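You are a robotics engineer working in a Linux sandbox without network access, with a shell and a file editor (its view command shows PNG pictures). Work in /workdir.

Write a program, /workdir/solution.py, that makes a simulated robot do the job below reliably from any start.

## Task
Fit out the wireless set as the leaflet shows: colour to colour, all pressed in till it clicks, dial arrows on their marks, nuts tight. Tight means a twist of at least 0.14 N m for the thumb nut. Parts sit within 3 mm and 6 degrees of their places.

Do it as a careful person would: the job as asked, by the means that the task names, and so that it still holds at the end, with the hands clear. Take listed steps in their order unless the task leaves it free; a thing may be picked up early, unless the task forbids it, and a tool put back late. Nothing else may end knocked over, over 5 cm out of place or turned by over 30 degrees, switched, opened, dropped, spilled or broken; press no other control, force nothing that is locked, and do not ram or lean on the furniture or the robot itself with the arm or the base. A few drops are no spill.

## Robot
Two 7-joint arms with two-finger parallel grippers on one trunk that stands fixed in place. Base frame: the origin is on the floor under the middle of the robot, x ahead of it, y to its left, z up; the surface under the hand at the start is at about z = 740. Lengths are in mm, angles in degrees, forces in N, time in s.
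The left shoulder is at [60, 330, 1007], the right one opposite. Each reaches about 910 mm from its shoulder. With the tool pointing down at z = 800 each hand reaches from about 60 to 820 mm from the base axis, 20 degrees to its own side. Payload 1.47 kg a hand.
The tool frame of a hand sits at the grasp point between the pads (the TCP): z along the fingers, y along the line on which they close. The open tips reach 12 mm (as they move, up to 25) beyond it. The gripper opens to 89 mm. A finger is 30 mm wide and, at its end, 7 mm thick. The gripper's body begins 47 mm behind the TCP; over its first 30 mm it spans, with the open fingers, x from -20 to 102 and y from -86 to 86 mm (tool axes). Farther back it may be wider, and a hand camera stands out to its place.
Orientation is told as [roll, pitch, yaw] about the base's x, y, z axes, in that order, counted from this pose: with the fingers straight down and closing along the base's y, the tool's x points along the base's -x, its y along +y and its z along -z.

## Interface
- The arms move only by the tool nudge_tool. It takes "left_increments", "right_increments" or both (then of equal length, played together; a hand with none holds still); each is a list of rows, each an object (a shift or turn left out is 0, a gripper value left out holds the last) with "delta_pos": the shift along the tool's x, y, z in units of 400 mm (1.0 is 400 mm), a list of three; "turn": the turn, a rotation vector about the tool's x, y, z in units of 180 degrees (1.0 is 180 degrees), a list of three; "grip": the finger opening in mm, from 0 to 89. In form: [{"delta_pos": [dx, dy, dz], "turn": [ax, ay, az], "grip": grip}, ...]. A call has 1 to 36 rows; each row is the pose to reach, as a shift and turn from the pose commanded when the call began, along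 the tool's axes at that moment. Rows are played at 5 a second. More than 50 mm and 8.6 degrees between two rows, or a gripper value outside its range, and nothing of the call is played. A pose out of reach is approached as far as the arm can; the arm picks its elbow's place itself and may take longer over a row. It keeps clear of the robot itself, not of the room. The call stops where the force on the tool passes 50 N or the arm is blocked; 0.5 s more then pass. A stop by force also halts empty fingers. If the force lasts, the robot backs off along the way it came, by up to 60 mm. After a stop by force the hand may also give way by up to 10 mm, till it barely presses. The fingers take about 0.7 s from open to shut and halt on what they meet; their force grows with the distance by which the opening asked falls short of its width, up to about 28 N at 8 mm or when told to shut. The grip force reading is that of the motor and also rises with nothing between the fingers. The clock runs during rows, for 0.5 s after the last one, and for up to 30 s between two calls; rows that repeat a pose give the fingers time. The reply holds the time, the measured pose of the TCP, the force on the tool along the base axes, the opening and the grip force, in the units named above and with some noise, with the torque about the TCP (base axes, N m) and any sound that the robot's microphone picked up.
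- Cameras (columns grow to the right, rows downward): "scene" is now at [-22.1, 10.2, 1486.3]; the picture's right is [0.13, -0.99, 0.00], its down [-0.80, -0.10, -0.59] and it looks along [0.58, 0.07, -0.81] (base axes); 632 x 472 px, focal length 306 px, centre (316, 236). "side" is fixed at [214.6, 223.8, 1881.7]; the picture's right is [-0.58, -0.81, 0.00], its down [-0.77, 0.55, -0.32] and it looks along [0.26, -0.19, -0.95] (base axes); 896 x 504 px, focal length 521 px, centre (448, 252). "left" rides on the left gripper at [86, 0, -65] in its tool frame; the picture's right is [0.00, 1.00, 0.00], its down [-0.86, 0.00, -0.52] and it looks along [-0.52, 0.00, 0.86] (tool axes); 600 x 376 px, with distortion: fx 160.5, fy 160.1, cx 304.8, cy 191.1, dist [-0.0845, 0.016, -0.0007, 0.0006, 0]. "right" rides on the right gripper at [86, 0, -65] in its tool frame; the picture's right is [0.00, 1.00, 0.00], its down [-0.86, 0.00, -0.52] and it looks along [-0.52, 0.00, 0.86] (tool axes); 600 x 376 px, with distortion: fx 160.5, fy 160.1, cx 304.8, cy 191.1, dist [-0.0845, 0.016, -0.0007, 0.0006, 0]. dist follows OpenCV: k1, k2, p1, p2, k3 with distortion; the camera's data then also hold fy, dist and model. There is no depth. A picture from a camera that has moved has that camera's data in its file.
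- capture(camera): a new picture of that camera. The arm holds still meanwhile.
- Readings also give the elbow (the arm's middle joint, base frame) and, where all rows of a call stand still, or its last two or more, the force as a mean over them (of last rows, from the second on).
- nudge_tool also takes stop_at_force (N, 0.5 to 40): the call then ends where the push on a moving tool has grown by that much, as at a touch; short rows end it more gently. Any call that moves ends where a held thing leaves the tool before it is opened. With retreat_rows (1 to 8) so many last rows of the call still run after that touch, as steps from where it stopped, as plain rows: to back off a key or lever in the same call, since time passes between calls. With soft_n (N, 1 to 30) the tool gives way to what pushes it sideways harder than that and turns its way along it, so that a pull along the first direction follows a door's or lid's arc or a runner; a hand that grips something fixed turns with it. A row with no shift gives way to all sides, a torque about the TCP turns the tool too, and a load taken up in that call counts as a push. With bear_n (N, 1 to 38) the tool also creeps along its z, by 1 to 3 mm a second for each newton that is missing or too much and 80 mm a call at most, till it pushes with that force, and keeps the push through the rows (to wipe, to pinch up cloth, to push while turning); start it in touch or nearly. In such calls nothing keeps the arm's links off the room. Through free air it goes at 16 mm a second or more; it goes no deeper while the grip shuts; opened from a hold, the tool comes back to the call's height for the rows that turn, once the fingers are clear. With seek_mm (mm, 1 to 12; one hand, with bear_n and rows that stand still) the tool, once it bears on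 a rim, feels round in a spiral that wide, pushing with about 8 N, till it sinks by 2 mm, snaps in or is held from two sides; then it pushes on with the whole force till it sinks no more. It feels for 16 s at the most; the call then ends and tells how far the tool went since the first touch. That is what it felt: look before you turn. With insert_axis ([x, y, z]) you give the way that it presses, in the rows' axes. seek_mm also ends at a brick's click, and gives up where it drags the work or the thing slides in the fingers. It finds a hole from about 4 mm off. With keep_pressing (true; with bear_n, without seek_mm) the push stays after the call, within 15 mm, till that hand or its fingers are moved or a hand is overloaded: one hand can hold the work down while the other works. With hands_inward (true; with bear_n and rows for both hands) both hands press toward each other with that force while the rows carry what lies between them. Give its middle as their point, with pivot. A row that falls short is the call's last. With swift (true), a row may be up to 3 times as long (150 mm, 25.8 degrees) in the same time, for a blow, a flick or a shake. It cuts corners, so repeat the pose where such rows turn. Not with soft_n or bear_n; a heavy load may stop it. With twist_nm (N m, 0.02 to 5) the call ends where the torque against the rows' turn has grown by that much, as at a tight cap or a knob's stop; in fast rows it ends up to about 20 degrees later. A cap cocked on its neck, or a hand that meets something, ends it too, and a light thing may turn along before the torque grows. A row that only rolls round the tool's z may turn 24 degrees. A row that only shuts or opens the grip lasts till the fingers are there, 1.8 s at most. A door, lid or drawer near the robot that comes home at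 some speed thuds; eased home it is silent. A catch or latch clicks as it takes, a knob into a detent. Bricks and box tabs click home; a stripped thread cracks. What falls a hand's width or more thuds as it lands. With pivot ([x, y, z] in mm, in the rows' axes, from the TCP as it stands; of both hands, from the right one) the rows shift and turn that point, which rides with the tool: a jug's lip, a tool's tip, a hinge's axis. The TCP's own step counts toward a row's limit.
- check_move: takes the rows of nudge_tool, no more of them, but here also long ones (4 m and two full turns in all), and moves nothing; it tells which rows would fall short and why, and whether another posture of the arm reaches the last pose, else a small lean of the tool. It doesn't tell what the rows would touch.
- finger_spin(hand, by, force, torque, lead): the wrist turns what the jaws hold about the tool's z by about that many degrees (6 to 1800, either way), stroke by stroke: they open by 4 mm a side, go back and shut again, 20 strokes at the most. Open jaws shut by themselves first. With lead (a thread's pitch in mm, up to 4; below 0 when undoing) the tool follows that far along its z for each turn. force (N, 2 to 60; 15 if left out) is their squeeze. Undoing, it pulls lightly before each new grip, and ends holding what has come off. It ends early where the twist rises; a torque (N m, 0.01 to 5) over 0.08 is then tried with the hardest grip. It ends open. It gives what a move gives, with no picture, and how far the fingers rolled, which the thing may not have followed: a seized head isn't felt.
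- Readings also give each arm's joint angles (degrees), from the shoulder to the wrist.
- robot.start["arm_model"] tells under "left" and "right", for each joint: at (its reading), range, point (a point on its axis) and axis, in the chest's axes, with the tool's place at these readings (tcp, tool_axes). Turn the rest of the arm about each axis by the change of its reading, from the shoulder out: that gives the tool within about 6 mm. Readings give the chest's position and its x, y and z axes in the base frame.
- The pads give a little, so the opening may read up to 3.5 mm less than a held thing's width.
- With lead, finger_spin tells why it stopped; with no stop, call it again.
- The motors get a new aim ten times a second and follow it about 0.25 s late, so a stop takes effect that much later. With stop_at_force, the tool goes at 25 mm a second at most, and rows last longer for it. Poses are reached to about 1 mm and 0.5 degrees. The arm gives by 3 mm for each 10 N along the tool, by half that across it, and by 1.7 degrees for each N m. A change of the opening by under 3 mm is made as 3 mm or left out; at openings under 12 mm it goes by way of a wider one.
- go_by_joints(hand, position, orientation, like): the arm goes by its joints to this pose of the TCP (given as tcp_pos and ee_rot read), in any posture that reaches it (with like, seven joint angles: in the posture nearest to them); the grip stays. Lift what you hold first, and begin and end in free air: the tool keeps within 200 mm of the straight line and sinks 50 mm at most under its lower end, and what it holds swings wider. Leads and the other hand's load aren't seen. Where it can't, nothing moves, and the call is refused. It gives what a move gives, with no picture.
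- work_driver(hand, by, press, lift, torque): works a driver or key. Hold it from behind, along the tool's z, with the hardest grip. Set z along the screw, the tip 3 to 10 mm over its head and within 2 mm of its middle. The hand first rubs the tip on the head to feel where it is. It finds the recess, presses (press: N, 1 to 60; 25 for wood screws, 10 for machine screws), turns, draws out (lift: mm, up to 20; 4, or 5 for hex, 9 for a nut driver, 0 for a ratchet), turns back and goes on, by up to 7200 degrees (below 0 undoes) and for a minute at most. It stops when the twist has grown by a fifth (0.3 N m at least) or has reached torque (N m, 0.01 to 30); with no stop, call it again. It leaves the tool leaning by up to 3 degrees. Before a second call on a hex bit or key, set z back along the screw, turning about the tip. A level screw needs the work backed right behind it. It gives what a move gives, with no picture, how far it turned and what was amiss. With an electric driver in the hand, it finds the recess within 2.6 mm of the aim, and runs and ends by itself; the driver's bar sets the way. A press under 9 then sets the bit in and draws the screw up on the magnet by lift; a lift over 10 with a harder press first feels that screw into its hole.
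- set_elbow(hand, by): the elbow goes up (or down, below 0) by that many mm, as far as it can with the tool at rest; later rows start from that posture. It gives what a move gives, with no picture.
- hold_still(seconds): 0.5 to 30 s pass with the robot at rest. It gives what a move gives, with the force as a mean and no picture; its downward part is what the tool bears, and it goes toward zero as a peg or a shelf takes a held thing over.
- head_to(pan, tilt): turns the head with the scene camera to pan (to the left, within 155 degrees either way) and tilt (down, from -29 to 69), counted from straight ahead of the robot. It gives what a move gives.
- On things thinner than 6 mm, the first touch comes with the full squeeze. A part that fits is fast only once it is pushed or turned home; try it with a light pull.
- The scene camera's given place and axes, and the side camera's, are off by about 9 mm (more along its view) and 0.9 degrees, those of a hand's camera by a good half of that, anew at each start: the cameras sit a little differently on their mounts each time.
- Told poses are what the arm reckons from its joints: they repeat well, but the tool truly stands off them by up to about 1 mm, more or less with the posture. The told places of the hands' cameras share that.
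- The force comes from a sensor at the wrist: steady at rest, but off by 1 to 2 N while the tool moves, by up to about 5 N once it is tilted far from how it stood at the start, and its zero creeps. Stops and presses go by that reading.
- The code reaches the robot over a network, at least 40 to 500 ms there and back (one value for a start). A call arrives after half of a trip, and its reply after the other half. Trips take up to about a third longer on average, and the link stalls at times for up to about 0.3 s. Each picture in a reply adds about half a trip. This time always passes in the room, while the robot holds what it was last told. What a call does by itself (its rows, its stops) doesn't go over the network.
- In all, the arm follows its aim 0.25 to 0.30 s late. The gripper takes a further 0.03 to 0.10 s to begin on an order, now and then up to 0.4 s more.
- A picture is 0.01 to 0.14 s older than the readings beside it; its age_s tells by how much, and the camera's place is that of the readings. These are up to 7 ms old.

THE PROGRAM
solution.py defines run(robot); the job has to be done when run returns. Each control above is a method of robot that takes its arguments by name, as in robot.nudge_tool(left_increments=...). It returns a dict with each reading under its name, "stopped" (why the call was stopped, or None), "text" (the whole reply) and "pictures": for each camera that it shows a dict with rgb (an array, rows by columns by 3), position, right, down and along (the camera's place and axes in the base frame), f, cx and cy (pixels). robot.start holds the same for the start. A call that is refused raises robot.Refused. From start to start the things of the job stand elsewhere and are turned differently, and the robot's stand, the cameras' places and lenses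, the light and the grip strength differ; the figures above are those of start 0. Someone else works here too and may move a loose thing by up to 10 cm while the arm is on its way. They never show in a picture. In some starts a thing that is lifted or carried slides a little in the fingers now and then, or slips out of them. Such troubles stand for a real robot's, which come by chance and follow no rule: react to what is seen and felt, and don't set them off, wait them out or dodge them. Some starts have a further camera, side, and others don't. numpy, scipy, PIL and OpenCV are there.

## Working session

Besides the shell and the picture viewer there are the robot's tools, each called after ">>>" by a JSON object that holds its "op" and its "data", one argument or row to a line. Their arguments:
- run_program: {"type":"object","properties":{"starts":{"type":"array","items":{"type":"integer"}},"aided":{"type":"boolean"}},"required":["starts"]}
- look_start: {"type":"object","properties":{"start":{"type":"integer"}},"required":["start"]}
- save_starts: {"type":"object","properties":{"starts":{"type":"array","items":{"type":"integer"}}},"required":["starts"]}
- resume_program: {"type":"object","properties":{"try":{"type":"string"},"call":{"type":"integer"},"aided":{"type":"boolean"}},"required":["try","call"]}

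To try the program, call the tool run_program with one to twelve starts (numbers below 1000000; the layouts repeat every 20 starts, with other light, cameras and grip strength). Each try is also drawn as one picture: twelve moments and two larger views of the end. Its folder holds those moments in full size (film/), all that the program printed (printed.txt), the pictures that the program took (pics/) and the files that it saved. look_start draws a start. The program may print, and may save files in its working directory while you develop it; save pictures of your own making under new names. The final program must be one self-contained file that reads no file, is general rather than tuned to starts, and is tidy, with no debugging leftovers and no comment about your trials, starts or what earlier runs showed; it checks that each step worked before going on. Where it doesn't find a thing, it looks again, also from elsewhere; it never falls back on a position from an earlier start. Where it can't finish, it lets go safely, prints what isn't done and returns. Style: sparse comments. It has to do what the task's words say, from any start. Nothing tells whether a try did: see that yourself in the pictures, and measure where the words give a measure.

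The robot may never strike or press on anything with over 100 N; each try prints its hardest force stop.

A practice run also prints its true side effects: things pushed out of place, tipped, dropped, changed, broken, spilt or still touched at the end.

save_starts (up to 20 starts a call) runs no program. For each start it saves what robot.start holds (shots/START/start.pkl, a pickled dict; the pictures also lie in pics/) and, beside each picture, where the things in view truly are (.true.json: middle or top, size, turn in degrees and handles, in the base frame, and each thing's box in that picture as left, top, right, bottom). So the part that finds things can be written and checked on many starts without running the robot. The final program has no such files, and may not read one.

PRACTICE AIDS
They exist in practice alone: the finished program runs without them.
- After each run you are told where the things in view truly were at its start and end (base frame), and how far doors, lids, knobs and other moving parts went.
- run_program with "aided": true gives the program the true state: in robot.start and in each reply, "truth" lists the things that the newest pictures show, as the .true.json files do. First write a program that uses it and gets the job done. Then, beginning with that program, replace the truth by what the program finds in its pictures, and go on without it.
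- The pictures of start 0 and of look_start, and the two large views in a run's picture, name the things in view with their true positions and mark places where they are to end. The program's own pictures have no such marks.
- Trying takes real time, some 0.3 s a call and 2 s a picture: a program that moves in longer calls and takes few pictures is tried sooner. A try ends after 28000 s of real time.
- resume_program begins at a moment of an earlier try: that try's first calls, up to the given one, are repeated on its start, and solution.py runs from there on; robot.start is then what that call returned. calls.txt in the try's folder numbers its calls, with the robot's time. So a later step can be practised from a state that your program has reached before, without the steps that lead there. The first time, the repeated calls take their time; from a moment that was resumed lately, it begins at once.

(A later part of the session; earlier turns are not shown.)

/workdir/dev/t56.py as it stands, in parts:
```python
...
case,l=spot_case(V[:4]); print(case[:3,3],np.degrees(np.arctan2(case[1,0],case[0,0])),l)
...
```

>>> {"op": "run_program", "data": {
  "starts": [1101,1103,1107,1108,1112,1113,1115,1119,1100,1106,1110,1114],
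  "aided": false
}}

```text
start 1101: the program ran to its end; ended at 2388 s after 1305 calls; force stops 0; side effects: none; picture: runs/023_start1101/film.png
truly, at the start (base frame, mm): wireless case middle [545.0, 130.0, 792.0], turned -90.0 degrees; copper link middle [390.0, -200.0, 766.0], turned -90.0 degrees; thumb nut middle [570.0, 607.0, 747.0], turned 147.0 degrees; thumb nut middle [481.0, 353.0, 750.0], turned 107.0 degrees; resistor cartridge middle [454.0, -255.0, 766.0], turned -90.0 degrees; small knob middle [513.0, -83.0, 752.0], turned -114.0 degrees; small knob middle [644.0, -90.0, 751.0], turned 115.0 degrees; tuning dial middle [359.0, -78.0, 760.0], turned 88.0 degrees; tuning dial middle [602.0, -326.0, 759.0], turned 112.0 degrees; red plug middle [312.0, 334.0, 747.0], turned -178.0 degrees; yellow plug middle [329.0, 163.0, 747.0], turned -94.0 degrees; blue plug middle [352.0, 277.0, 747.0], turned -100.0 degrees; green coil middle [630.0, -200.0, 792.0], turned -90.0 degrees; red coil middle [630.0, -262.0, 788.0], turned -90.0 degrees; cream coil middle [375.0, -352.0, 749.0], turned 85.0 degrees; silver valve middle [489.0, 604.0, 759.0], turned 34.0 degrees
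truly, at the end (base frame, mm): wireless case middle [545.0, 130.0, 792.0], turned -90.0 degrees; copper link middle [550.0, 6.0, 829.0], turned -91.0 degrees; thumb nut middle [550.0, 40.0, 839.0], turned 44.0 degrees; thumb nut middle [550.0, -30.0, 839.0], turned 33.0 degrees; resistor cartridge middle [550.0, 109.0, 828.0], turned -90.0 degrees; small knob middle [470.0, 175.0, 832.0], turned -58.0 degrees; small knob middle [470.0, -33.0, 832.0], turned 155.0 degrees; tuning dial middle [470.0, 105.0, 832.0], turned -90.0 degrees; tuning dial middle [470.0, 30.0, 832.0], turned -91.0 degrees; red plug middle [470.0, 295.0, 839.0], turned -145.0 degrees; yellow plug middle [470.0, 260.0, 838.0], turned -109.0 degrees; blue plug middle [470.0, 225.0, 838.0], turned -69.0 degrees; green coil middle [550.0, 285.0, 867.0], turned -90.0 degrees; red coil middle [550.0, 225.0, 863.0], turned -90.0 degrees; cream coil middle [550.0, 165.0, 860.0], turned 90.0 degrees; silver valve middle [623.0, 85.0, 864.0], turned -90.0 degrees

start 1103: the program ran to its end; ended at 2217 s after 1152 calls; force stops 0; side effects: none; picture: runs/023_start1103/film.png
truly, at the start (base frame, mm): wireless case middle [643.0, 165.0, 792.0], turned -87.0 degrees; copper link middle [490.0, -150.0, 766.0], turned -90.0 degrees; thumb nut middle [676.0, 417.0, 763.0], turned -9.0 degrees; thumb nut middle [462.0, 227.0, 747.0], turned 51.0 degrees; resistor cartridge middle [553.0, -205.0, 766.0], turned -90.0 degrees; small knob middle [424.0, -12.0, 751.0], turned -48.0 degrees; small knob middle [516.0, -281.0, 751.0], turned 157.0 degrees; tuning dial middle [626.0, -164.0, 767.0], turned -62.0 degrees; tuning dial middle [680.0, -275.0, 759.0], turned -104.0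 degrees; red plug middle [436.0, 517.0, 747.0], turned 162.0 degrees; yellow plug middle [419.0, 468.0, 747.0], turned -151.0 degrees; blue plug middle [434.0, 314.0, 747.0], turned -124.0 degrees; green coil middle [730.0, -150.0, 792.0], turned -90.0 degrees; red coil middle [730.0, -212.0, 788.0], turned -90.0 degrees; cream coil middle [577.0, -300.0, 749.0], turned -91.0 degrees; silver valve middle [496.0, 438.0, 775.0], turned 108.0 degrees
truly, at the end (base frame, mm): wireless case middle [643.0, 165.0, 792.0], turned -87.0 degrees; copper link middle [654.0, 40.0, 829.0], turned -87.0 degrees; thumb nut middle [656.0, 6.0, 839.0], turned -96.0 degrees; thumb nut middle [652.0, 76.0, 839.0], turned 114.0 degrees; resistor cartridge middle [649.0, 144.0, 828.0], turned -87.0 degrees; small knob middle [567.0, 207.0, 832.0], turned -37.0 degrees; small knob middle [576.0, -1.0, 832.0], turned 91.0 degrees; tuning dial middle [570.0, 137.0, 832.0], turned -88.0 degrees; tuning dial middle [573.0, 62.0, 832.0], turned -88.0 degrees; red plug middle [561.0, 327.0, 838.0], turned 112.0 degrees; yellow plug middle [563.0, 292.0, 839.0], turned 141.0 degrees; blue plug middle [564.0, 257.0, 838.0], turned -118.0 degrees; green coil middle [642.0, 320.0, 867.0], turned -89.0 degrees; red coil middle [644.0, 260.0, 863.0], turned -87.0 degrees; cream coil middle [647.0, 200.0, 860.0], turned -88.0 degrees; silver valve middle [723.0, 123.0, 865.0], turned -87.0 degrees

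start 1107: the program ran to its end; ended at 2744 s after 1395 calls; force stops 0; side effects: none; picture: runs/023_start1107/film.png
truly, at the start (base frame, mm): wireless case middle [495.0, 230.0, 792.0], turned -90.0 degrees; copper link middle [326.0, -90.0, 766.0], turned -92.0 degrees; thumb nut middle [332.0, 268.0, 747.0], turned 100.0 degrees; thumb nut middle [267.0, 347.0, 747.0], turned 120.0 degrees; resistor cartridge middle [388.0, -147.0, 766.0], turned -92.0 degrees; small knob middle [310.0, 77.0, 751.0], turned 80.0 degrees; small knob middle [409.0, -228.0, 751.0], turned -24.0 degrees; tuning dial middle [412.0, -32.0, 767.0], turned 17.0 degrees; tuning dial middle [291.0, -200.0, 762.0], turned -133.0 degrees; red plug middle [326.0, 192.0, 747.0], turned -59.0 degrees; blue plug middle [620.0, 679.0, 747.0], turned -159.0 degrees; green coil middle [566.0, -98.0, 792.0], turned -92.0 degrees; red coil middle [564.0, -160.0, 788.0], turned -92.0 degrees; cream coil middle [568.0, -36.0, 784.0], turned -92.0 degrees; silver valve middle [322.0, 672.0, 766.0], turned 124.0 degrees; blue valve middle [659.0, 219.0, 759.0], turned -167.0 degrees
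truly, at the end (base frame, mm): wireless case middle [495.0, 230.0, 792.0], turned -90.0 degrees; copper link middle [499.0, 104.0, 829.0], turned 90.0 degrees; thumb nut middle [500.0, 140.0, 839.0], turned -15.0 degrees; thumb nut middle [500.0, 70.0, 839.0], turned -146.0 degrees; resistor cartridge middle [500.0, 208.0, 828.0], turned -90.0 degrees; small knob middle [420.0, 275.0, 832.0], turned 82.0 degrees; small knob middle [420.0, 67.0, 832.0], turned 17.0 degrees; tuning dial middle [420.0, 130.0, 832.0], turned -90.0 degrees; tuning dial middle [420.0, 205.0, 832.0], turned -91.0 degrees; red plug middle [420.0, 395.0, 838.0], turned -48.0 degrees; yellow plug middle [420.0, 360.0, 838.0], turned -12.0 degrees; blue plug middle [420.0, 325.0, 838.0], turned -57.0 degrees; green coil middle [500.0, 385.0, 867.0], turned -91.0 degrees; red coil middle [500.0, 325.0, 863.0], turned 90.0 degrees; cream coil middle [500.0, 265.0, 860.0], turned 89.0 degrees; silver valve middle [573.0, 185.0, 864.0], turned -89.0 degrees

start 1108: the program ran to its end; ended at 2084 s after 973 calls; force stops 0; side effects: none; picture: runs/023_start1108/film.png
truly, at the start (base frame, mm): wireless case middle [573.0, 51.0, 792.0], turned -89.0 degrees; copper link middle [402.0, -291.0, 766.0], turned -89.0 degrees; thumb nut middle [414.0, 175.0, 747.0], turned 80.0 degrees; thumb nut middle [633.0, 409.0, 763.0], turned 69.0 degrees; resistor cartridge middle [466.0, -345.0, 766.0], turned -89.0 degrees; small knob middle [372.0, -139.0, 751.0], turned -90.0 degrees; small knob middle [649.0, -438.0, 751.0], turned 92.0 degrees; tuning dial middle [478.0, -233.0, 767.0], turned -56.0 degrees; tuning dial middle [580.0, -443.0, 751.0], turned -27.0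 degrees; red plug middle [413.0, 244.0, 747.0], turned 8.0 degrees; yellow plug middle [392.0, 92.0, 747.0], turned -121.0 degrees; blue plug middle [454.0, 480.0, 747.0], turned 147.0 degrees; green coil middle [642.0, -287.0, 792.0], turned -89.0 degrees; red coil middle [643.0, -349.0, 788.0], turned -89.0 degrees; cream coil middle [641.0, -225.0, 784.0], turned -89.0 degrees; silver valve middle [539.0, 497.0, 759.0], turned 44.0 degrees
truly, at the end (base frame, mm): wireless case middle [573.0, 51.0, 792.0], turned -89.0 degrees; copper link middle [580.0, -73.0, 829.0], turned -90.0 degrees; thumb nut middle [580.0, -109.0, 839.0], turned -27.0 degrees; thumb nut middle [579.0, -39.0, 839.0], turned 43.0 degrees; resistor cartridge middle [578.0, 30.0, 828.0], turned 91.0 degrees; small knob middle [498.0, 96.0, 832.0], turned -53.0 degrees; small knob middle [500.0, -112.0, 832.0], turned 137.0 degrees; tuning dial middle [499.0, -49.0, 832.0], turned -90.0 degrees; tuning dial middle [498.0, 26.0, 832.0], turned -89.0 degrees; red plug middle [496.0, 216.0, 838.0], turned -177.0 degrees; yellow plug middle [497.0, 181.0, 838.0], turned -15.0 degrees; blue plug middle [497.0, 146.0, 838.0], turned -143.0 degrees; green coil middle [576.0, 206.0, 867.0], turned -89.0 degrees; red coil middle [577.0, 146.0, 863.0], turned -91.0 degrees; cream coil middle [578.0, 86.0, 860.0], turned -89.0 degrees; silver valve middle [649.0, 187.0, 864.0], turned -88.0 degrees

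start 1112: the program ran to its end; ended at 2730 s after 1406 calls; force stops 0; side effects: none; picture: runs/023_start1112/film.png
truly, at the start (base frame, mm): wireless case middle [445.0, 180.0, 792.0], turned -90.0 degrees; copper link middle [299.0, -135.0, 766.0], turned -90.0 degrees; thumb nut middle [263.0, 297.0, 747.0], turned 124.0 degrees; thumb nut middle [397.0, 533.0, 763.0], turned 151.0 degrees; resistor cartridge middle [363.0, -190.0, 766.0], turned -90.0 degrees; small knob middle [396.0, -277.0, 751.0], turned 27.0 degrees; small knob middle [291.0, 92.0, 751.0], turned -69.0 degrees; tuning dial middle [443.0, -122.0, 767.0], turned -109.0 degrees; tuning dial middle [301.0, -249.0, 761.0], turned 150.0 degrees; red plug middle [545.0, 405.0, 747.0], turned 68.0 degrees; yellow plug middle [244.0, 551.0, 747.0], turned 145.0 degrees; blue plug middle [374.0, 635.0, 747.0], turned 88.0 degrees; green coil middle [539.0, -136.0, 792.0], turned -90.0 degrees; red coil middle [539.0, -198.0, 788.0], turned -90.0 degrees; cream coil middle [506.0, -308.0, 749.0], turned 155.0 degrees; silver valve middle [548.0, 663.0, 759.0], turned -1.0 degrees
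truly, at the end (base frame, mm): wireless case middle [445.0, 180.0, 792.0], turned -90.0 degrees; copper link middle [450.0, 55.0, 829.0], turned -91.0 degrees; thumb nut middle [450.0, 90.0, 839.0], turned 81.0 degrees; thumb nut middle [450.0, 20.0, 839.0], turned 149.0 degrees; resistor cartridge middle [450.0, 157.0, 829.0], turned -90.0 degrees; small knob middle [370.0, 17.0, 832.0], turned 50.0 degrees; small knob middle [370.0, 225.0, 832.0], turned -31.0 degrees; tuning dial middle [370.0, 155.0, 832.0], turned -89.0 degrees; tuning dial middle [370.0, 80.0, 832.0], turned -90.0 degrees; red plug middle [370.0, 345.0, 838.0], turned 112.0 degrees; yellow plug middle [370.0, 310.0, 838.0], turned -173.0 degrees; blue plug middle [370.0, 275.0, 838.0], turned 89.0 degrees; green coil middle [450.0, 335.0, 867.0], turned 90.0 degrees; red coil middle [450.0, 275.0, 863.0], turned -90.0 degrees; cream coil middle [450.0, 215.0, 860.0], turned -90.0 degrees; silver valve middle [522.0, 315.0, 864.0], turned -87.0 degrees

start 1113: the program ran to its end; ended at 2571 s after 1084 calls; force stops 0; side effects: none; picture: runs/023_start1113/film.png
truly, at the start (base frame, mm): wireless case middle [619.0, 120.0, 792.0], turned -85.0 degrees; copper link middle [465.0, -229.0, 766.0], turned -93.0 degrees; thumb nut middle [491.0, 569.0, 763.0], turned -14.0 degrees; thumb nut middle [519.0, 428.0, 763.0], turned 103.0 degrees; resistor cartridge middle [526.0, -287.0, 766.0], turned -93.0 degrees; small knob middle [610.0, -323.0, 767.0], turned 22.0 degrees; small knob middle [429.0, -66.0, 751.0], turned 46.0 degrees; tuning dial middle [557.0, -208.0, 767.0], turned 10.0 degrees; tuning dial middle [466.0, -323.0, 767.0], turned 9.0 degrees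; red plug middle [436.0, 90.0, 747.0], turned -56.0 degrees; yellow plug middle [749.0, 349.0, 747.0], turned -99.0 degrees; blue plug middle [450.0, 286.0, 747.0], turned 105.0 degrees; green coil middle [705.0, -240.0, 792.0], turned -93.0 degrees; red coil middle [702.0, -302.0, 788.0], turned -93.0 degrees; cream coil middle [707.0, -178.0, 784.0], turned -93.0 degrees; silver valve middle [715.0, 479.0, 775.0], turned -75.0 degrees
truly, at the end (base frame, mm): wireless case middle [619.0, 120.0, 792.0], turned -85.0 degrees; copper link middle [634.0, -5.0, 829.0], turned -85.0 degrees; thumb nut middle [638.0, -39.0, 839.0], turned 167.0 degrees; thumb nut middle [632.0, 31.0, 839.0], turned 24.0 degrees; resistor cartridge middle [626.0, 98.0, 828.0], turned -85.0 degrees; small knob middle [559.0, -49.0, 832.0], turned 53.0 degrees; small knob middle [541.0, 158.0, 832.0], turned 103.0 degrees; tuning dial middle [547.0, 88.0, 832.0], turned -85.0 degrees; tuning dial middle [553.0, 14.0, 832.0], turned -86.0 degrees; red plug middle [530.0, 278.0, 838.0], turned -43.0 degrees; yellow plug middle [533.0, 243.0, 838.0], turned -82.0 degrees; blue plug middle [536.0, 208.0, 838.0], turned -164.0 degrees; green coil middle [611.0, 275.0, 867.0], turned -85.0 degrees; red coil middle [616.0, 215.0, 863.0], turned -85.0 degrees; cream coil middle [621.0, 155.0, 860.0], turned -85.0 degrees; silver valve middle [685.0, 261.0, 864.0], turned -84.0 degrees

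start 1115: the program ran to its end; ended at 3445 s after 1884 calls; force stops 0; side effects: none; picture: runs/023_start1115/film.png
truly, at the start (base frame, mm): wireless case middle [595.0, 180.0, 792.0], turned -90.0 degrees; copper link middle [445.0, -135.0, 766.0], turned -92.0 degrees; thumb nut middle [543.0, 636.0, 747.0], turned 98.0 degrees; thumb nut middle [504.0, 586.0, 763.0], turned 43.0 degrees; resistor cartridge middle [507.0, -193.0, 766.0], turned -92.0 degrees; small knob middle [691.0, -75.0, 767.0], turned 44.0 degrees; small knob middle [546.0, -272.0, 751.0], turned 78.0 degrees; tuning dial middle [404.0, 76.0, 751.0], turned 173.0 degrees; tuning dial middle [664.0, -296.0, 751.0], turned 63.0 degrees; red plug middle [433.0, 189.0, 747.0], turned -55.0 degrees; yellow plug middle [372.0, 524.0, 747.0], turned -139.0 degrees; blue plug middle [581.0, 643.0, 747.0], turned -102.0 degrees; green coil middle [685.0, -144.0, 792.0], turned -92.0 degrees; red coil middle [683.0, -206.0, 788.0], turned -92.0 degrees; cream coil middle [533.0, -304.0, 749.0], turned 102.0 degrees; silver valve middle [713.0, 658.0, 759.0], turned 27.0 degrees
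truly, at the end (base frame, mm): wireless case middle [594.0, 180.0, 792.0], turned -90.0 degrees; copper link middle [599.0, 55.0, 829.0], turned 90.0 degrees; thumb nut middle [598.0, 20.0, 839.0], turned 58.0 degrees; thumb nut middle [598.0, 90.0, 839.0], turned -44.0 degrees; resistor cartridge middle [599.0, 159.0, 829.0], turned 90.0 degrees; small knob middle [518.0, 18.0, 832.0], turned 48.0 degrees; small knob middle [519.0, 226.0, 832.0], turned -1.0 degrees; tuning dial middle [519.0, 156.0, 832.0], turned -92.0 degrees; tuning dial middle [518.0, 81.0, 832.0], turned -91.0 degrees; red plug middle [520.0, 346.0, 838.0], turned 66.0 degrees; yellow plug middle [520.0, 311.0, 838.0], turned -139.0 degrees; blue plug middle [519.0, 276.0, 838.0], turned 111.0 degrees; green coil middle [600.0, 335.0, 867.0], turned -89.0 degrees; red coil middle [599.0, 275.0, 863.0], turned -91.0 degrees; cream coil middle [599.0, 215.0, 860.0], turned -89.0 degrees; silver valve middle [674.0, 315.0, 865.0], turned -94.0 degrees

start 1119: the program ran to its end; ended at 2847 s after 1480 calls; force stops 1, the hardest at 50 N; side effects: none; picture: runs/023_start1119/film.png
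truly, at the start (base frame, mm): wireless case middle [642.0, 144.0, 792.0], turned -89.0 degrees; copper link middle [466.0, -187.0, 766.0], turned -92.0 degrees; thumb nut middle [413.0, 228.0, 747.0], turned 53.0 degrees; thumb nut middle [435.0, 94.0, 747.0], turned -73.0 degrees; resistor cartridge middle [528.0, -244.0, 766.0], turned -92.0 degrees; small knob middle [765.0, -95.0, 751.0], turned -4.0 degrees; small knob middle [480.0, 79.0, 751.0], turned 127.0 degrees; tuning dial middle [738.0, -349.0, 751.0], turned -157.0 degrees; tuning dial middle [614.0, -310.0, 760.0], turned 153.0 degrees; red plug middle [505.0, 566.0, 747.0], turned 92.0 degrees; yellow plug middle [410.0, 432.0, 747.0], turned 142.0 degrees; blue plug middle [423.0, 522.0, 747.0], turned -153.0 degrees; green coil middle [706.0, -194.0, 792.0], turned -92.0 degrees; red coil middle [704.0, -256.0, 788.0], turned -92.0 degrees; cream coil middle [622.0, -75.0, 776.0], turned 89.0 degrees; silver valve middle [496.0, 433.0, 775.0], turned 178.0 degrees
truly, at the end (base frame, mm): wireless case middle [642.0, 144.0, 792.0], turned -89.0 degrees; copper link middle [651.0, 19.0, 829.0], turned 91.0 degrees; thumb nut middle [649.0, 54.0, 839.0], turned -2.0 degrees; thumb nut middle [651.0, -16.0, 839.0], turned -115.0 degrees; resistor cartridge middle [647.0, 123.0, 828.0], turned -89.0 degrees; small knob middle [571.0, -20.0, 832.0], turned -23.0 degrees; small knob middle [566.0, 188.0, 832.0], turned 141.0 degrees; tuning dial middle [568.0, 118.0, 832.0], turned -90.0 degrees; tuning dial middle [569.0, 43.0, 832.0], turned -86.0 degrees; red plug middle [563.0, 308.0, 838.0], turned 47.0 degrees; yellow plug middle [564.0, 273.0, 838.0], turned 142.0 degrees; blue plug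 middle [565.0, 238.0, 838.0], turned -144.0 degrees; green coil middle [643.0, 299.0, 867.0], turned -90.0 degrees; red coil middle [645.0, 239.0, 863.0], turned -88.0 degrees; cream coil middle [646.0, 179.0, 860.0], turned -91.0 degrees; silver valve middle [716.0, 282.0, 865.0], turned -93.0 degrees

start 1100: the program ran to its end; ended at 2496 s after 1328 calls; force stops 0; side effects: none; picture: runs/023_start1100/film.png
truly, at the start (base frame, mm): wireless case middle [508.0, 53.0, 792.0], turned 90.0 degrees; copper link middle [440.0, -250.0, 766.0], turned -90.0 degrees; thumb nut middle [365.0, 408.0, 747.0], turned 150.0 degrees; thumb nut middle [611.0, 492.0, 763.0], turned -133.0 degrees; resistor cartridge middle [504.0, -305.0, 766.0], turned -90.0 degrees; small knob middle [356.0, -215.0, 751.0], turned -126.0 degrees; small knob middle [366.0, -330.0, 751.0], turned 70.0 degrees; tuning dial middle [578.0, -248.0, 767.0], turned 24.0 degrees; tuning dial middle [511.0, -394.0, 751.0], turned 64.0 degrees; red plug middle [512.0, 601.0, 747.0], turned 6.0 degrees; yellow plug middle [439.0, 574.0, 747.0], turned 122.0 degrees; blue plug middle [552.0, 255.0, 747.0], turned -94.0 degrees; green coil middle [680.0, -250.0, 792.0], turned -90.0 degrees; red coil middle [680.0, -312.0, 788.0], turned -90.0 degrees; cream coil middle [714.0, 98.0, 749.0], turned 29.0 degrees; silver valve middle [594.0, 405.0, 775.0], turned -72.0 degrees
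truly, at the end (base frame, mm): wireless case middle [508.0, 53.0, 792.0], turned 90.0 degrees; copper link middle [505.0, 178.0, 829.0], turned 89.0 degrees; thumb nut middle [504.0, 143.0, 839.0], turned 59.0 degrees; thumb nut middle [505.0, 213.0, 839.0], turned 161.0 degrees; resistor cartridge middle [503.0, 75.0, 829.0], turned 90.0 degrees; small knob middle [585.0, 215.0, 832.0], turned 7.0 degrees; small knob middle [583.0, 7.0, 832.0], turned -89.0 degrees; tuning dial middle [583.0, 77.0, 832.0], turned 90.0 degrees; tuning dial middle [584.0, 152.0, 832.0], turned 89.0 degrees; red plug middle [582.0, -113.0, 838.0], turned 138.0 degrees; yellow plug middle [582.0, -78.0, 838.0], turned 72.0 degrees; blue plug middle [582.0, -43.0, 839.0], turned -109.0 degrees; green coil middle [502.0, -102.0, 867.0], turned 89.0 degrees; red coil middle [502.0, -42.0, 863.0], turned -92.0 degrees; cream coil middle [503.0, 18.0, 860.0], turned 89.0 degrees; silver valve middle [429.0, -81.0, 864.0], turned 91.0 degrees

start 1106: the program ran to its end; ended at 2695 s after 1140 calls; force stops 0; side effects: none; picture: runs/023_start1106/film.png
truly, at the start (base frame, mm): wireless case middle [487.0, 92.0, 792.0], turned 88.0 degrees; copper link middle [388.0, -271.0, 766.0], turned -91.0 degrees; thumb nut middle [365.0, 458.0, 763.0], turned -121.0 degrees; thumb nut middle [313.0, 162.0, 747.0], turned 85.0 degrees; resistor cartridge middle [451.0, -327.0, 766.0], turned -91.0 degrees; small knob middle [622.0, -384.0, 751.0], turned -94.0 degrees; small knob middle [452.0, -397.0, 752.0], turned -11.0 degrees; tuning dial middle [534.0, -225.0, 767.0], turned -126.0 degrees; tuning dial middle [540.0, -409.0, 751.0], turned -114.0 degrees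; red plug middle [487.0, 554.0, 747.0], turned 61.0 degrees; yellow plug middle [668.0, 76.0, 747.0], turned -77.0 degrees; blue plug middle [312.0, 374.0, 747.0], turned -168.0 degrees; green coil middle [628.0, -274.0, 792.0], turned -91.0 degrees; red coil middle [627.0, -336.0, 788.0], turned -91.0 degrees; cream coil middle [668.0, -121.0, 749.0], turned -59.0 degrees; silver valve middle [404.0, 545.0, 759.0], turned -73.0 degrees
truly, at the end (base frame, mm): wireless case middle [487.0, 92.0, 792.0], turned 88.0 degrees; copper link middle [486.0, 217.0, 829.0], turned -92.0 degrees; thumb nut middle [485.0, 182.0, 839.0], turned -165.0 degrees; thumb nut middle [488.0, 252.0, 839.0], turned 125.0 degrees; resistor cartridge middle [483.0, 113.0, 828.0], turned 88.0 degrees; small knob middle [560.0, 44.0, 832.0], turned -92.0 degrees; small knob middle [568.0, 252.0, 832.0], turned 114.0 degrees; tuning dial middle [563.0, 114.0, 832.0], turned 89.0 degrees; tuning dial middle [566.0, 189.0, 832.0], turned 88.0 degrees; red plug middle [555.0, -75.0, 838.0], turned -122.0 degrees; yellow plug middle [557.0, -40.0, 838.0], turned -69.0 degrees; blue plug middle [558.0, -6.0, 838.0], turned 139.0 degrees; green coil middle [476.0, -62.0, 867.0], turned -93.0 degrees; red coil middle [478.0, -2.0, 863.0], turned -93.0 degrees; cream coil middle [480.0, 58.0, 860.0], turned 86.0 degrees; silver valve middle [411.0, 140.0, 864.0], turned 90.0 degrees

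start 1110: the program ran to its end; ended at 2831 s after 1436 calls; force stops 0; side effects: none; picture: runs/023_start1110/film.png
truly, at the start (base frame, mm): wireless case middle [595.0, 30.0, 792.0], turned -90.0 degrees; copper link middle [439.0, -283.0, 766.0], turned -99.0 degrees; thumb nut middle [412.0, 449.0, 763.0], turned -143.0 degrees; thumb nut middle [567.0, 446.0, 763.0], turned -56.0 degrees; resistor cartridge middle [493.0, -348.0, 766.0], turned -99.0 degrees; small knob middle [430.0, -110.0, 751.0], turned 47.0 degrees; small knob middle [429.0, -12.0, 751.0], turned -106.0 degrees; tuning dial middle [415.0, -389.0, 763.0], turned -116.0 degrees; tuning dial middle [599.0, -290.0, 767.0], turned 171.0 degrees; yellow plug middle [407.0, 141.0, 747.0], turned -160.0 degrees; blue plug middle [378.0, 443.0, 747.0], turned 163.0 degrees; green coil middle [676.0, -322.0, 792.0], turned -99.0 degrees; red coil middle [666.0, -384.0, 788.0], turned -99.0 degrees; cream coil middle [647.0, -194.0, 772.0], turned -107.0 degrees; silver valve middle [628.0, 475.0, 766.0], turned 123.0 degrees; blue valve middle [756.0, 49.0, 759.0], turned 40.0 degrees
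truly, at the end (base frame, mm): wireless case middle [595.0, 30.0, 792.0], turned -90.0 degrees; copper link middle [600.0, -94.0, 829.0], turned -90.0 degrees; thumb nut middle [600.0, -130.0, 839.0], turned 64.0 degrees; thumb nut middle [600.0, -60.0, 839.0], turned -57.0 degrees; resistor cartridge middle [600.0, 9.0, 828.0], turned -90.0 degrees; small knob middle [520.0, -133.0, 832.0], turned 40.0 degrees; small knob middle [520.0, 75.0, 832.0], turned -83.0 degrees; tuning dial middle [520.0, -70.0, 832.0], turned -90.0 degrees; tuning dial middle [520.0, 5.0, 832.0], turned -89.0 degrees; red plug middle [520.0, 195.0, 839.0], turned 95.0 degrees; yellow plug middle [520.0, 160.0, 838.0], turned -81.0 degrees; blue plug middle [520.0, 125.0, 838.0], turned -172.0 degrees; green coil middle [600.0, 185.0, 867.0], turned -91.0 degrees; red coil middle [600.0, 125.0, 863.0], turned -90.0 degrees; cream coil middle [600.0, 65.0, 860.0], turned -90.0 degrees; silver valve middle [673.0, -15.0, 865.0], turned -89.0 degrees

start 1114: the program ran to its end; ended at 2504 s after 1431 calls; force stops 1, the hardest at 65 N; side effects: wireless valve broken; picture: runs/023_start1114/film.png
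truly, at the start (base frame, mm): wireless case middle [651.0, 173.0, 792.0], turned -90.0 degrees; copper link middle [500.0, -135.0, 766.0], turned -90.0 degrees; thumb nut middle [444.0, 584.0, 750.0], turned -146.0 degrees; thumb nut middle [518.0, 652.0, 747.0], turned -82.0 degrees; resistor cartridge middle [563.0, -190.0, 766.0], turned -90.0 degrees; small knob middle [616.0, -195.0, 767.0], turned 146.0 degrees; small knob middle [489.0, -289.0, 751.0], turned 149.0 degrees; tuning dial middle [451.0, 0.0, 751.0], turned 45.0 degrees; tuning dial middle [633.0, -86.0, 767.0], turned 144.0 degrees; red plug middle [594.0, 648.0, 747.0], turned -32.0 degrees; yellow plug middle [430.0, 511.0, 747.0], turned 153.0 degrees; blue plug middle [411.0, 600.0, 747.0], turned 91.0 degrees; green coil middle [740.0, -135.0, 792.0], turned -90.0 degrees; red coil middle [740.0, -197.0, 788.0], turned -90.0 degrees; cream coil middle [657.0, -305.0, 749.0], turned -117.0 degrees; silver valve middle [496.0, 508.0, 775.0], turned 31.0 degrees
truly, at the end (base frame, mm): wireless case middle [652.0, 191.0, 792.0], turned -90.0 degrees; copper link middle [658.0, 65.0, 829.0], turned -89.0 degrees; thumb nut middle [658.0, 31.0, 839.0], turned 19.0 degrees; thumb nut middle [658.0, 101.0, 839.0], turned -151.0 degrees; resistor cartridge middle [657.0, 168.0, 828.0], turned -90.0 degrees; small knob middle [578.0, 27.0, 832.0], turned 169.0 degrees; small knob middle [577.0, 235.0, 832.0], turned 128.0 degrees; tuning dial middle [578.0, 90.0, 832.0], turned -89.0 degrees; tuning dial middle [577.0, 165.0, 832.0], turned -90.0 degrees; red plug middle [576.0, 355.0, 839.0], turned 98.0 degrees; yellow plug middle [576.0, 320.0, 838.0], turned 154.0 degrees; blue plug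 middle [576.0, 285.0, 839.0], turned 175.0 degrees; green coil middle [656.0, 346.0, 869.0], turned -89.0 degrees; red coil middle [656.0, 286.0, 863.0], turned -90.0 degrees; cream coil middle [657.0, 226.0, 860.0], turned -90.0 degrees; silver valve middle [729.0, 326.0, 864.0], turned -91.0 degrees
Not done: orange valve
```

```bash
cd /workdir; ls runs/023_start1114 runs/023_start1114/film; ls runs/023_start1114/pics | wc -l; for d in runs/023_*; do echo "$d snaps $(grep -c 'snap' $d/calls.txt) thud $(grep -c thud $d/calls.txt) pop $(grep -c pop $d/calls.txt) left $(grep -c 'left the tool' $d/calls.txt) | $(cat $d/printed.txt | tr '\n' ' ')"; done; head -5 runs/023_start1114/calls.txt | cut -c1-400; grep -n -i "stop\|heard" runs/023_start1114/calls.txt | tail -50 | cut -c1-260
```

```text
runs/023_start1114:
calls.txt
film
film.png
pics
printed.txt
solution.py

runs/023_start1114/film:
00_0s.png
01_39s.png
02_100s.png
03_161s.png
04_253s.png
05_535s.png
06_887s.png
07_1213s.png
08_1497s.png
09_1751s.png
10_2156s.png
11_2504s.png
748
runs/023_start1100 snaps 0 thud 0 pop 0 left 0 | 
runs/023_start1101 snaps 0 thud 0 pop 0 left 0 | 
runs/023_start1103 snaps 0 thud 0 pop 0 left 0 | 
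runs/023_start1106 snaps 0 thud 0 pop 0 left 0 | 
runs/023_start1107 snaps 0 thud 0 pop 0 left 0 | 
runs/023_start1108 snaps 0 thud 0 pop 0 left 0 | 
runs/023_start1110 snaps 0 thud 0 pop 0 left 0 | 
runs/023_start1112 snaps 0 thud 0 pop 0 left 0 | 
runs/023_start1113 snaps 0 thud 0 pop 0 left 0 | 
runs/023_start1114 snaps 0 thud 0 pop 0 left 0 | Not done: orange valve 
runs/023_start1115 snaps 0 thud 0 pop 0 left 0 | 
runs/023_start1119 snaps 0 thud 0 pop 0 left 0 | 
1 1.3 s go_by_joints
2 1.4 s capture
3 3.4 s go_by_joints
4 3.5 s capture
5 7.1 s go_by_joints
```

View /workdir/runs/023_start1114/film.png

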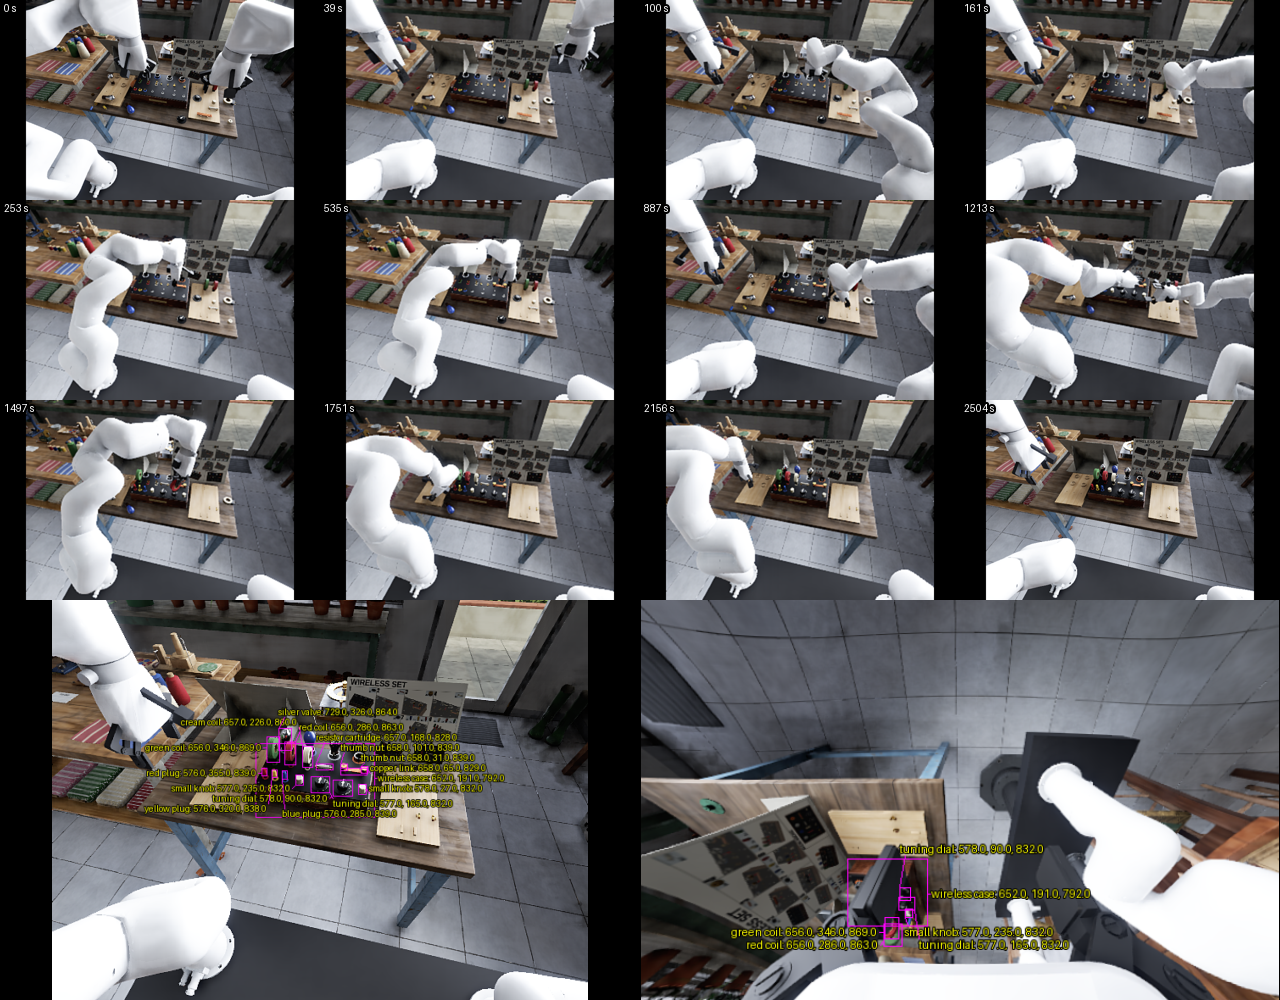

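```bash
cd /workdir && ls runs/023_start1114/pics | tail -4; cat runs/023_start1114/pics/$(ls runs/023_start1114/pics | grep json | tail -1); python - <<'E'
import glob,cv2,numpy as np
from PIL import Image
ims=[]
for d in sorted(glob.glob('runs/023_*')):
    f=sorted(glob.glob(d+'/film/*.png'))[-1]
    im=cv2.imread(f); print(d,im.shape)
    # locate case by green+red saturated blobs near the middle
    hsv=cv2.cvtColor(im,cv2.COLOR_BGR2HSV)
    ims.append((d[-4:],im))
rows=[]
for k,(n,im) in enumerate(ims):
    c=im[90:330,150:470].copy()
    cv2.putText(c,n,(3,14),0,0.5,(0,255,255),1)
    rows.append(cv2.resize(c,None,fx=1.5,fy=1.5,interpolation=cv2.INTER_CUBIC))
cv2.imwrite('v/end023.png',np.vstack([np.hstack(rows[i:i+4]) for i in (0,4,8)]))
E
```

```text
988_left.json
988_left.png
993_left.json
993_left.png
{"position": [348.4, 228.6, 809.0], "right": [-0.7292, 0.6843, 0.0003], "down": [0.249, 0.2648, 0.9316], "along": [0.6375, 0.6794, -0.3634], "f": 160.5, "cx": 304.8, "cy": 191.1, "fy": 160.1, "dist": [-0.0845, 0.016, -0.0007, 0.0006, 0], "model": "radial", "age_s": 0.03}runs/023_start1100 (400, 640, 3)
runs/023_start1101 (400, 640, 3)
runs/023_start1103 (400, 640, 3)
runs/023_start1106 (400, 640, 3)
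runs/023_start1107 (400, 640, 3)
runs/023_start1108 (400, 640, 3)
runs/023_start1110 (400, 640, 3)
runs/023_start1112 (400, 640, 3)
runs/023_start1113 (400, 640, 3)
runs/023_start1114 (400, 640, 3)
runs/023_start1115 (400, 640, 3)
runs/023_start1119 (400, 640, 3)
```

View /workdir/v/end023.png

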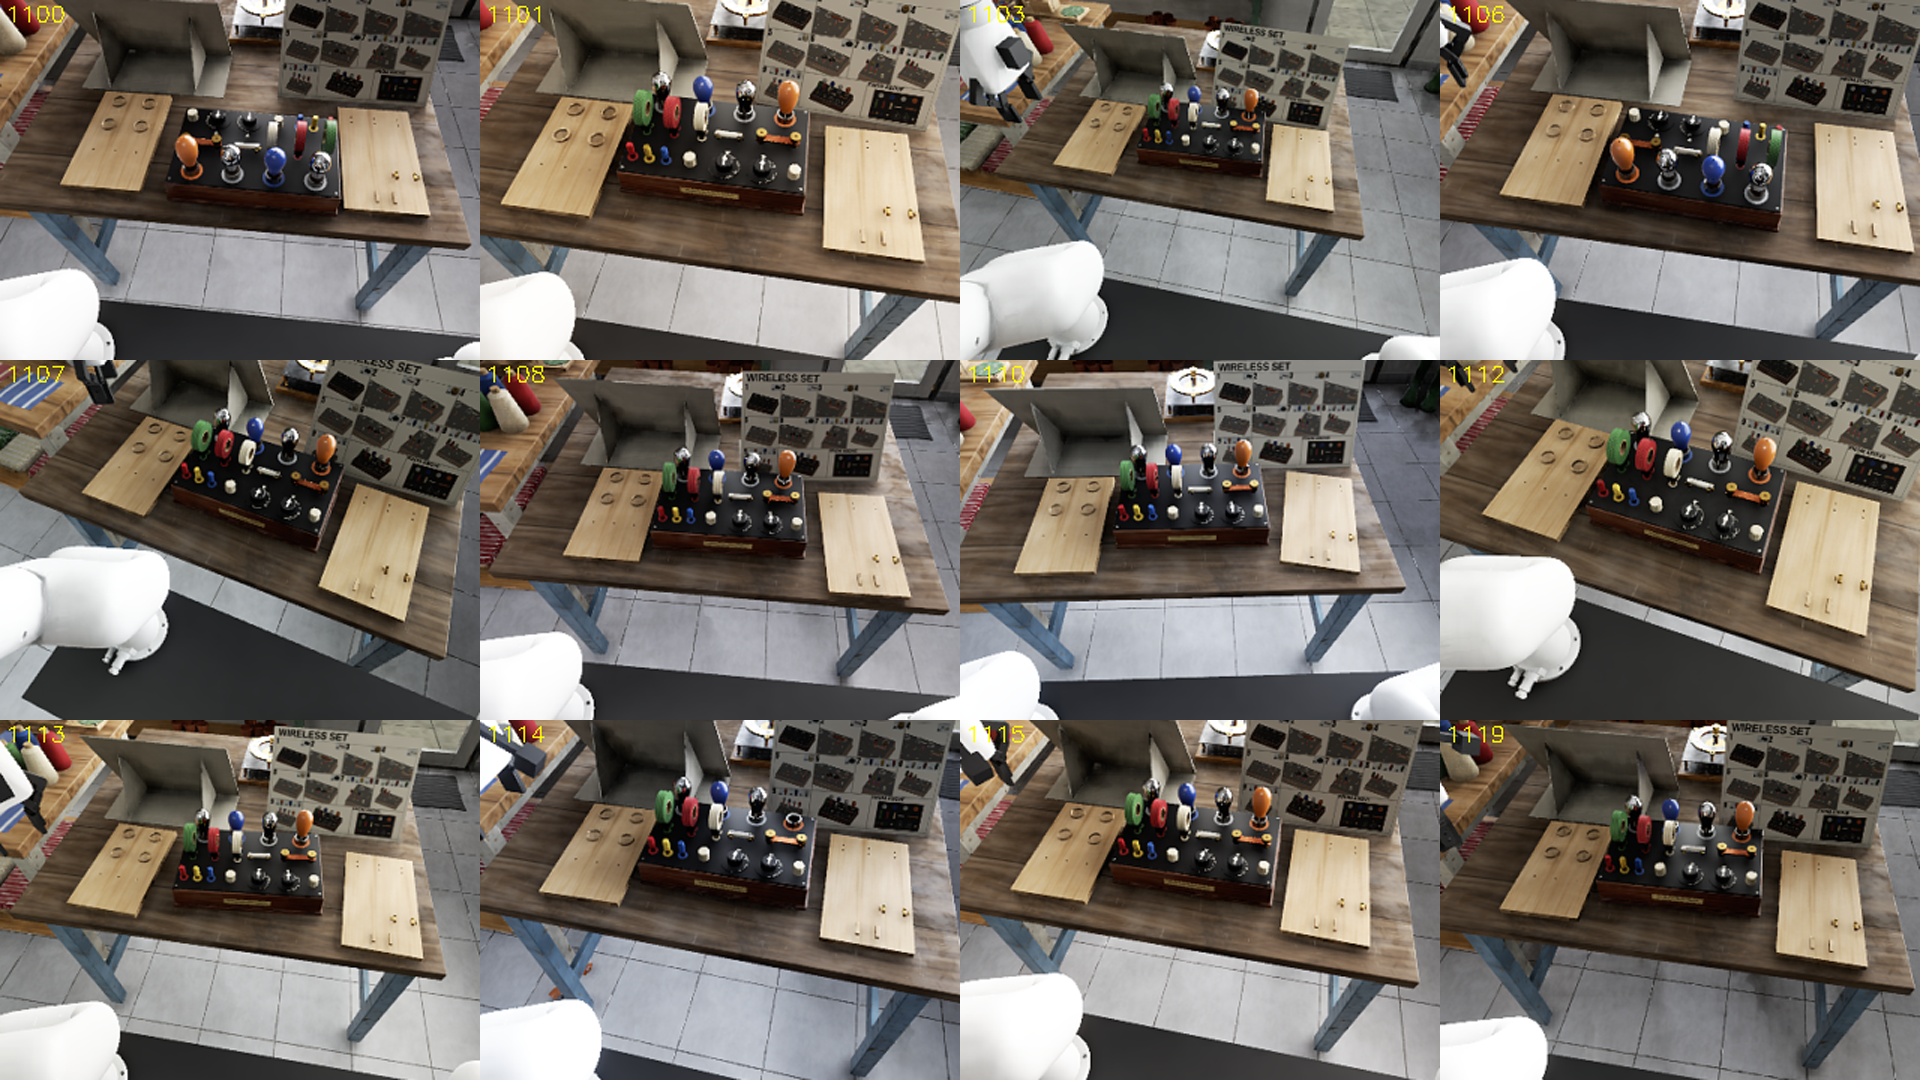

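```bash
cd /workdir; python - <<'E'
import glob,json,re,cv2,numpy as np
d='runs/023_start1114'
calls=[l.split() for l in open(d+'/calls.txt')]
pics={int(re.findall(r'(\d+)_',f.split('/')[-1])[0]):f for f in glob.glob(d+'/pics/*.png')}
print(len(calls),len(pics),sorted(pics)[:10],sorted(pics)[-5:])
s=''
for c in calls:
    n=int(c[0])
    if float(c[1])>1450:
        if n%10==0: s+=f' [{n}:{float(c[1]):.0f}]'
        s+={'go_by_joints':'g','capture':'C','nudge_tool':'n','finger_spin':'S'}.get(c[3],c[3])
print(s)
ims=[cv2.resize(cv2.imread(f)[90:330,150:470],None,fx=2,fy=2,interpolation=cv2.INTER_CUBIC) for f in sorted(glob.glob(d+'/film/*.png'))]
cv2.imwrite('v/a.png',np.vstack([np.hstack([ims[1],ims[7],ims[8]]),np.hstack(ims[9:12])]))
E
```

```text
1407 371 [0, 2, 4, 7, 10, 14, 16, 20, 24, 26] [1483, 1485, 1487, 1489, 1491]
gggCgggCg [700:1464]nnnnnngggg [710:1486]gCgggggCgg [720:1509]gCggCgnCgg [730:1524]gCggggnCgg [740:1546]gngCgggCgn [750:1567]nnnnnnggCg [760:1592]gCggCggCnn [770:1610]nnngCCgCnn [780:1622]nnnnggngCg [790:1640]gggCggCgCg [800:1658]gnCgggCggg [810:1675]CggggCgggC [820:1697]gnnnnnnnnn [830:1728]nnggCggCgg [840:1744]CggCnnnnng [850:1763]gnCnnnnnnn [860:1775]ggCggCggCg [870:1790]ggCgggCggC [880:1803]nnnnnggnCn [890:1818]nnnnnnnnnn [900:1834]nnngggCggg [910:1852]CgCggggCnn [920:1867]nnnggggnCn [930:1881]nnnnnnggCg [940:1898]gCggCggCgC [950:1914]ggCnnnnngg [960:1931]nCggggCggC [970:1952]gggCggCggn [980:1970]nnnnnnnnnn [990:1986]nnnnnggCgg [1000:2000]CggCggCggC [1010:2019]ggCggCnnnn [1020:2038]nggggnCnnn [1030:2058]nnnnnnnnnn [1040:2075]nnnnnnnggC [1050:2089]ggCggCgCnn [1060:2108]nnnngggCgg [1070:2125]CggCgCggnC [1080:2143]nnnnnngCgC [1090:2159]gCgCggCggC [1100:2173]gCgCgCggCg [1110:2183]CgCgCgCgCg [1120:2192]CgggCgCgCg [1130:2207]CgCgCgCgCg [1140:2215]CgCgCgCggg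 [1150:2231]CggCgCgCgC [1160:2242]gCgCggCgCg [1170:2253]CgCgCggCgC [1180:2264]gCgCgCgCgC [1190:2274]gCgCgCgCgg [1200:2285]CggCgCgCgg [1210:2294]CgCgCgCgCg [1220:2304]CgCgCgggCg [1230:2316]CgCgCgCgCg [1240:2324]CgCgCgCgCg [1250:2332]CgggCggCgC [1260:2349]gCggCgCgCg [1270:2358]CgCgCgCggg [1280:2370]CgCgCgCgCg [1290:2378]CgCgCgCgCg [1300:2386]CgCgggCggC [1310:2405]gCgCgCgCgC [1320:2413]ggCgCgCgCg [1330:2422]CggCgCgCgC [1340:2434]gCgCgCgCgC [1350:2442]gCgCggCggC [1360:2456]gCgCggCgCg [1370:2464]CgCgCgCgCg [1380:2472]CgggCgCgCg [1390:2485]CgCgCgCgCg [1400:2495]CgCgCgCg
```

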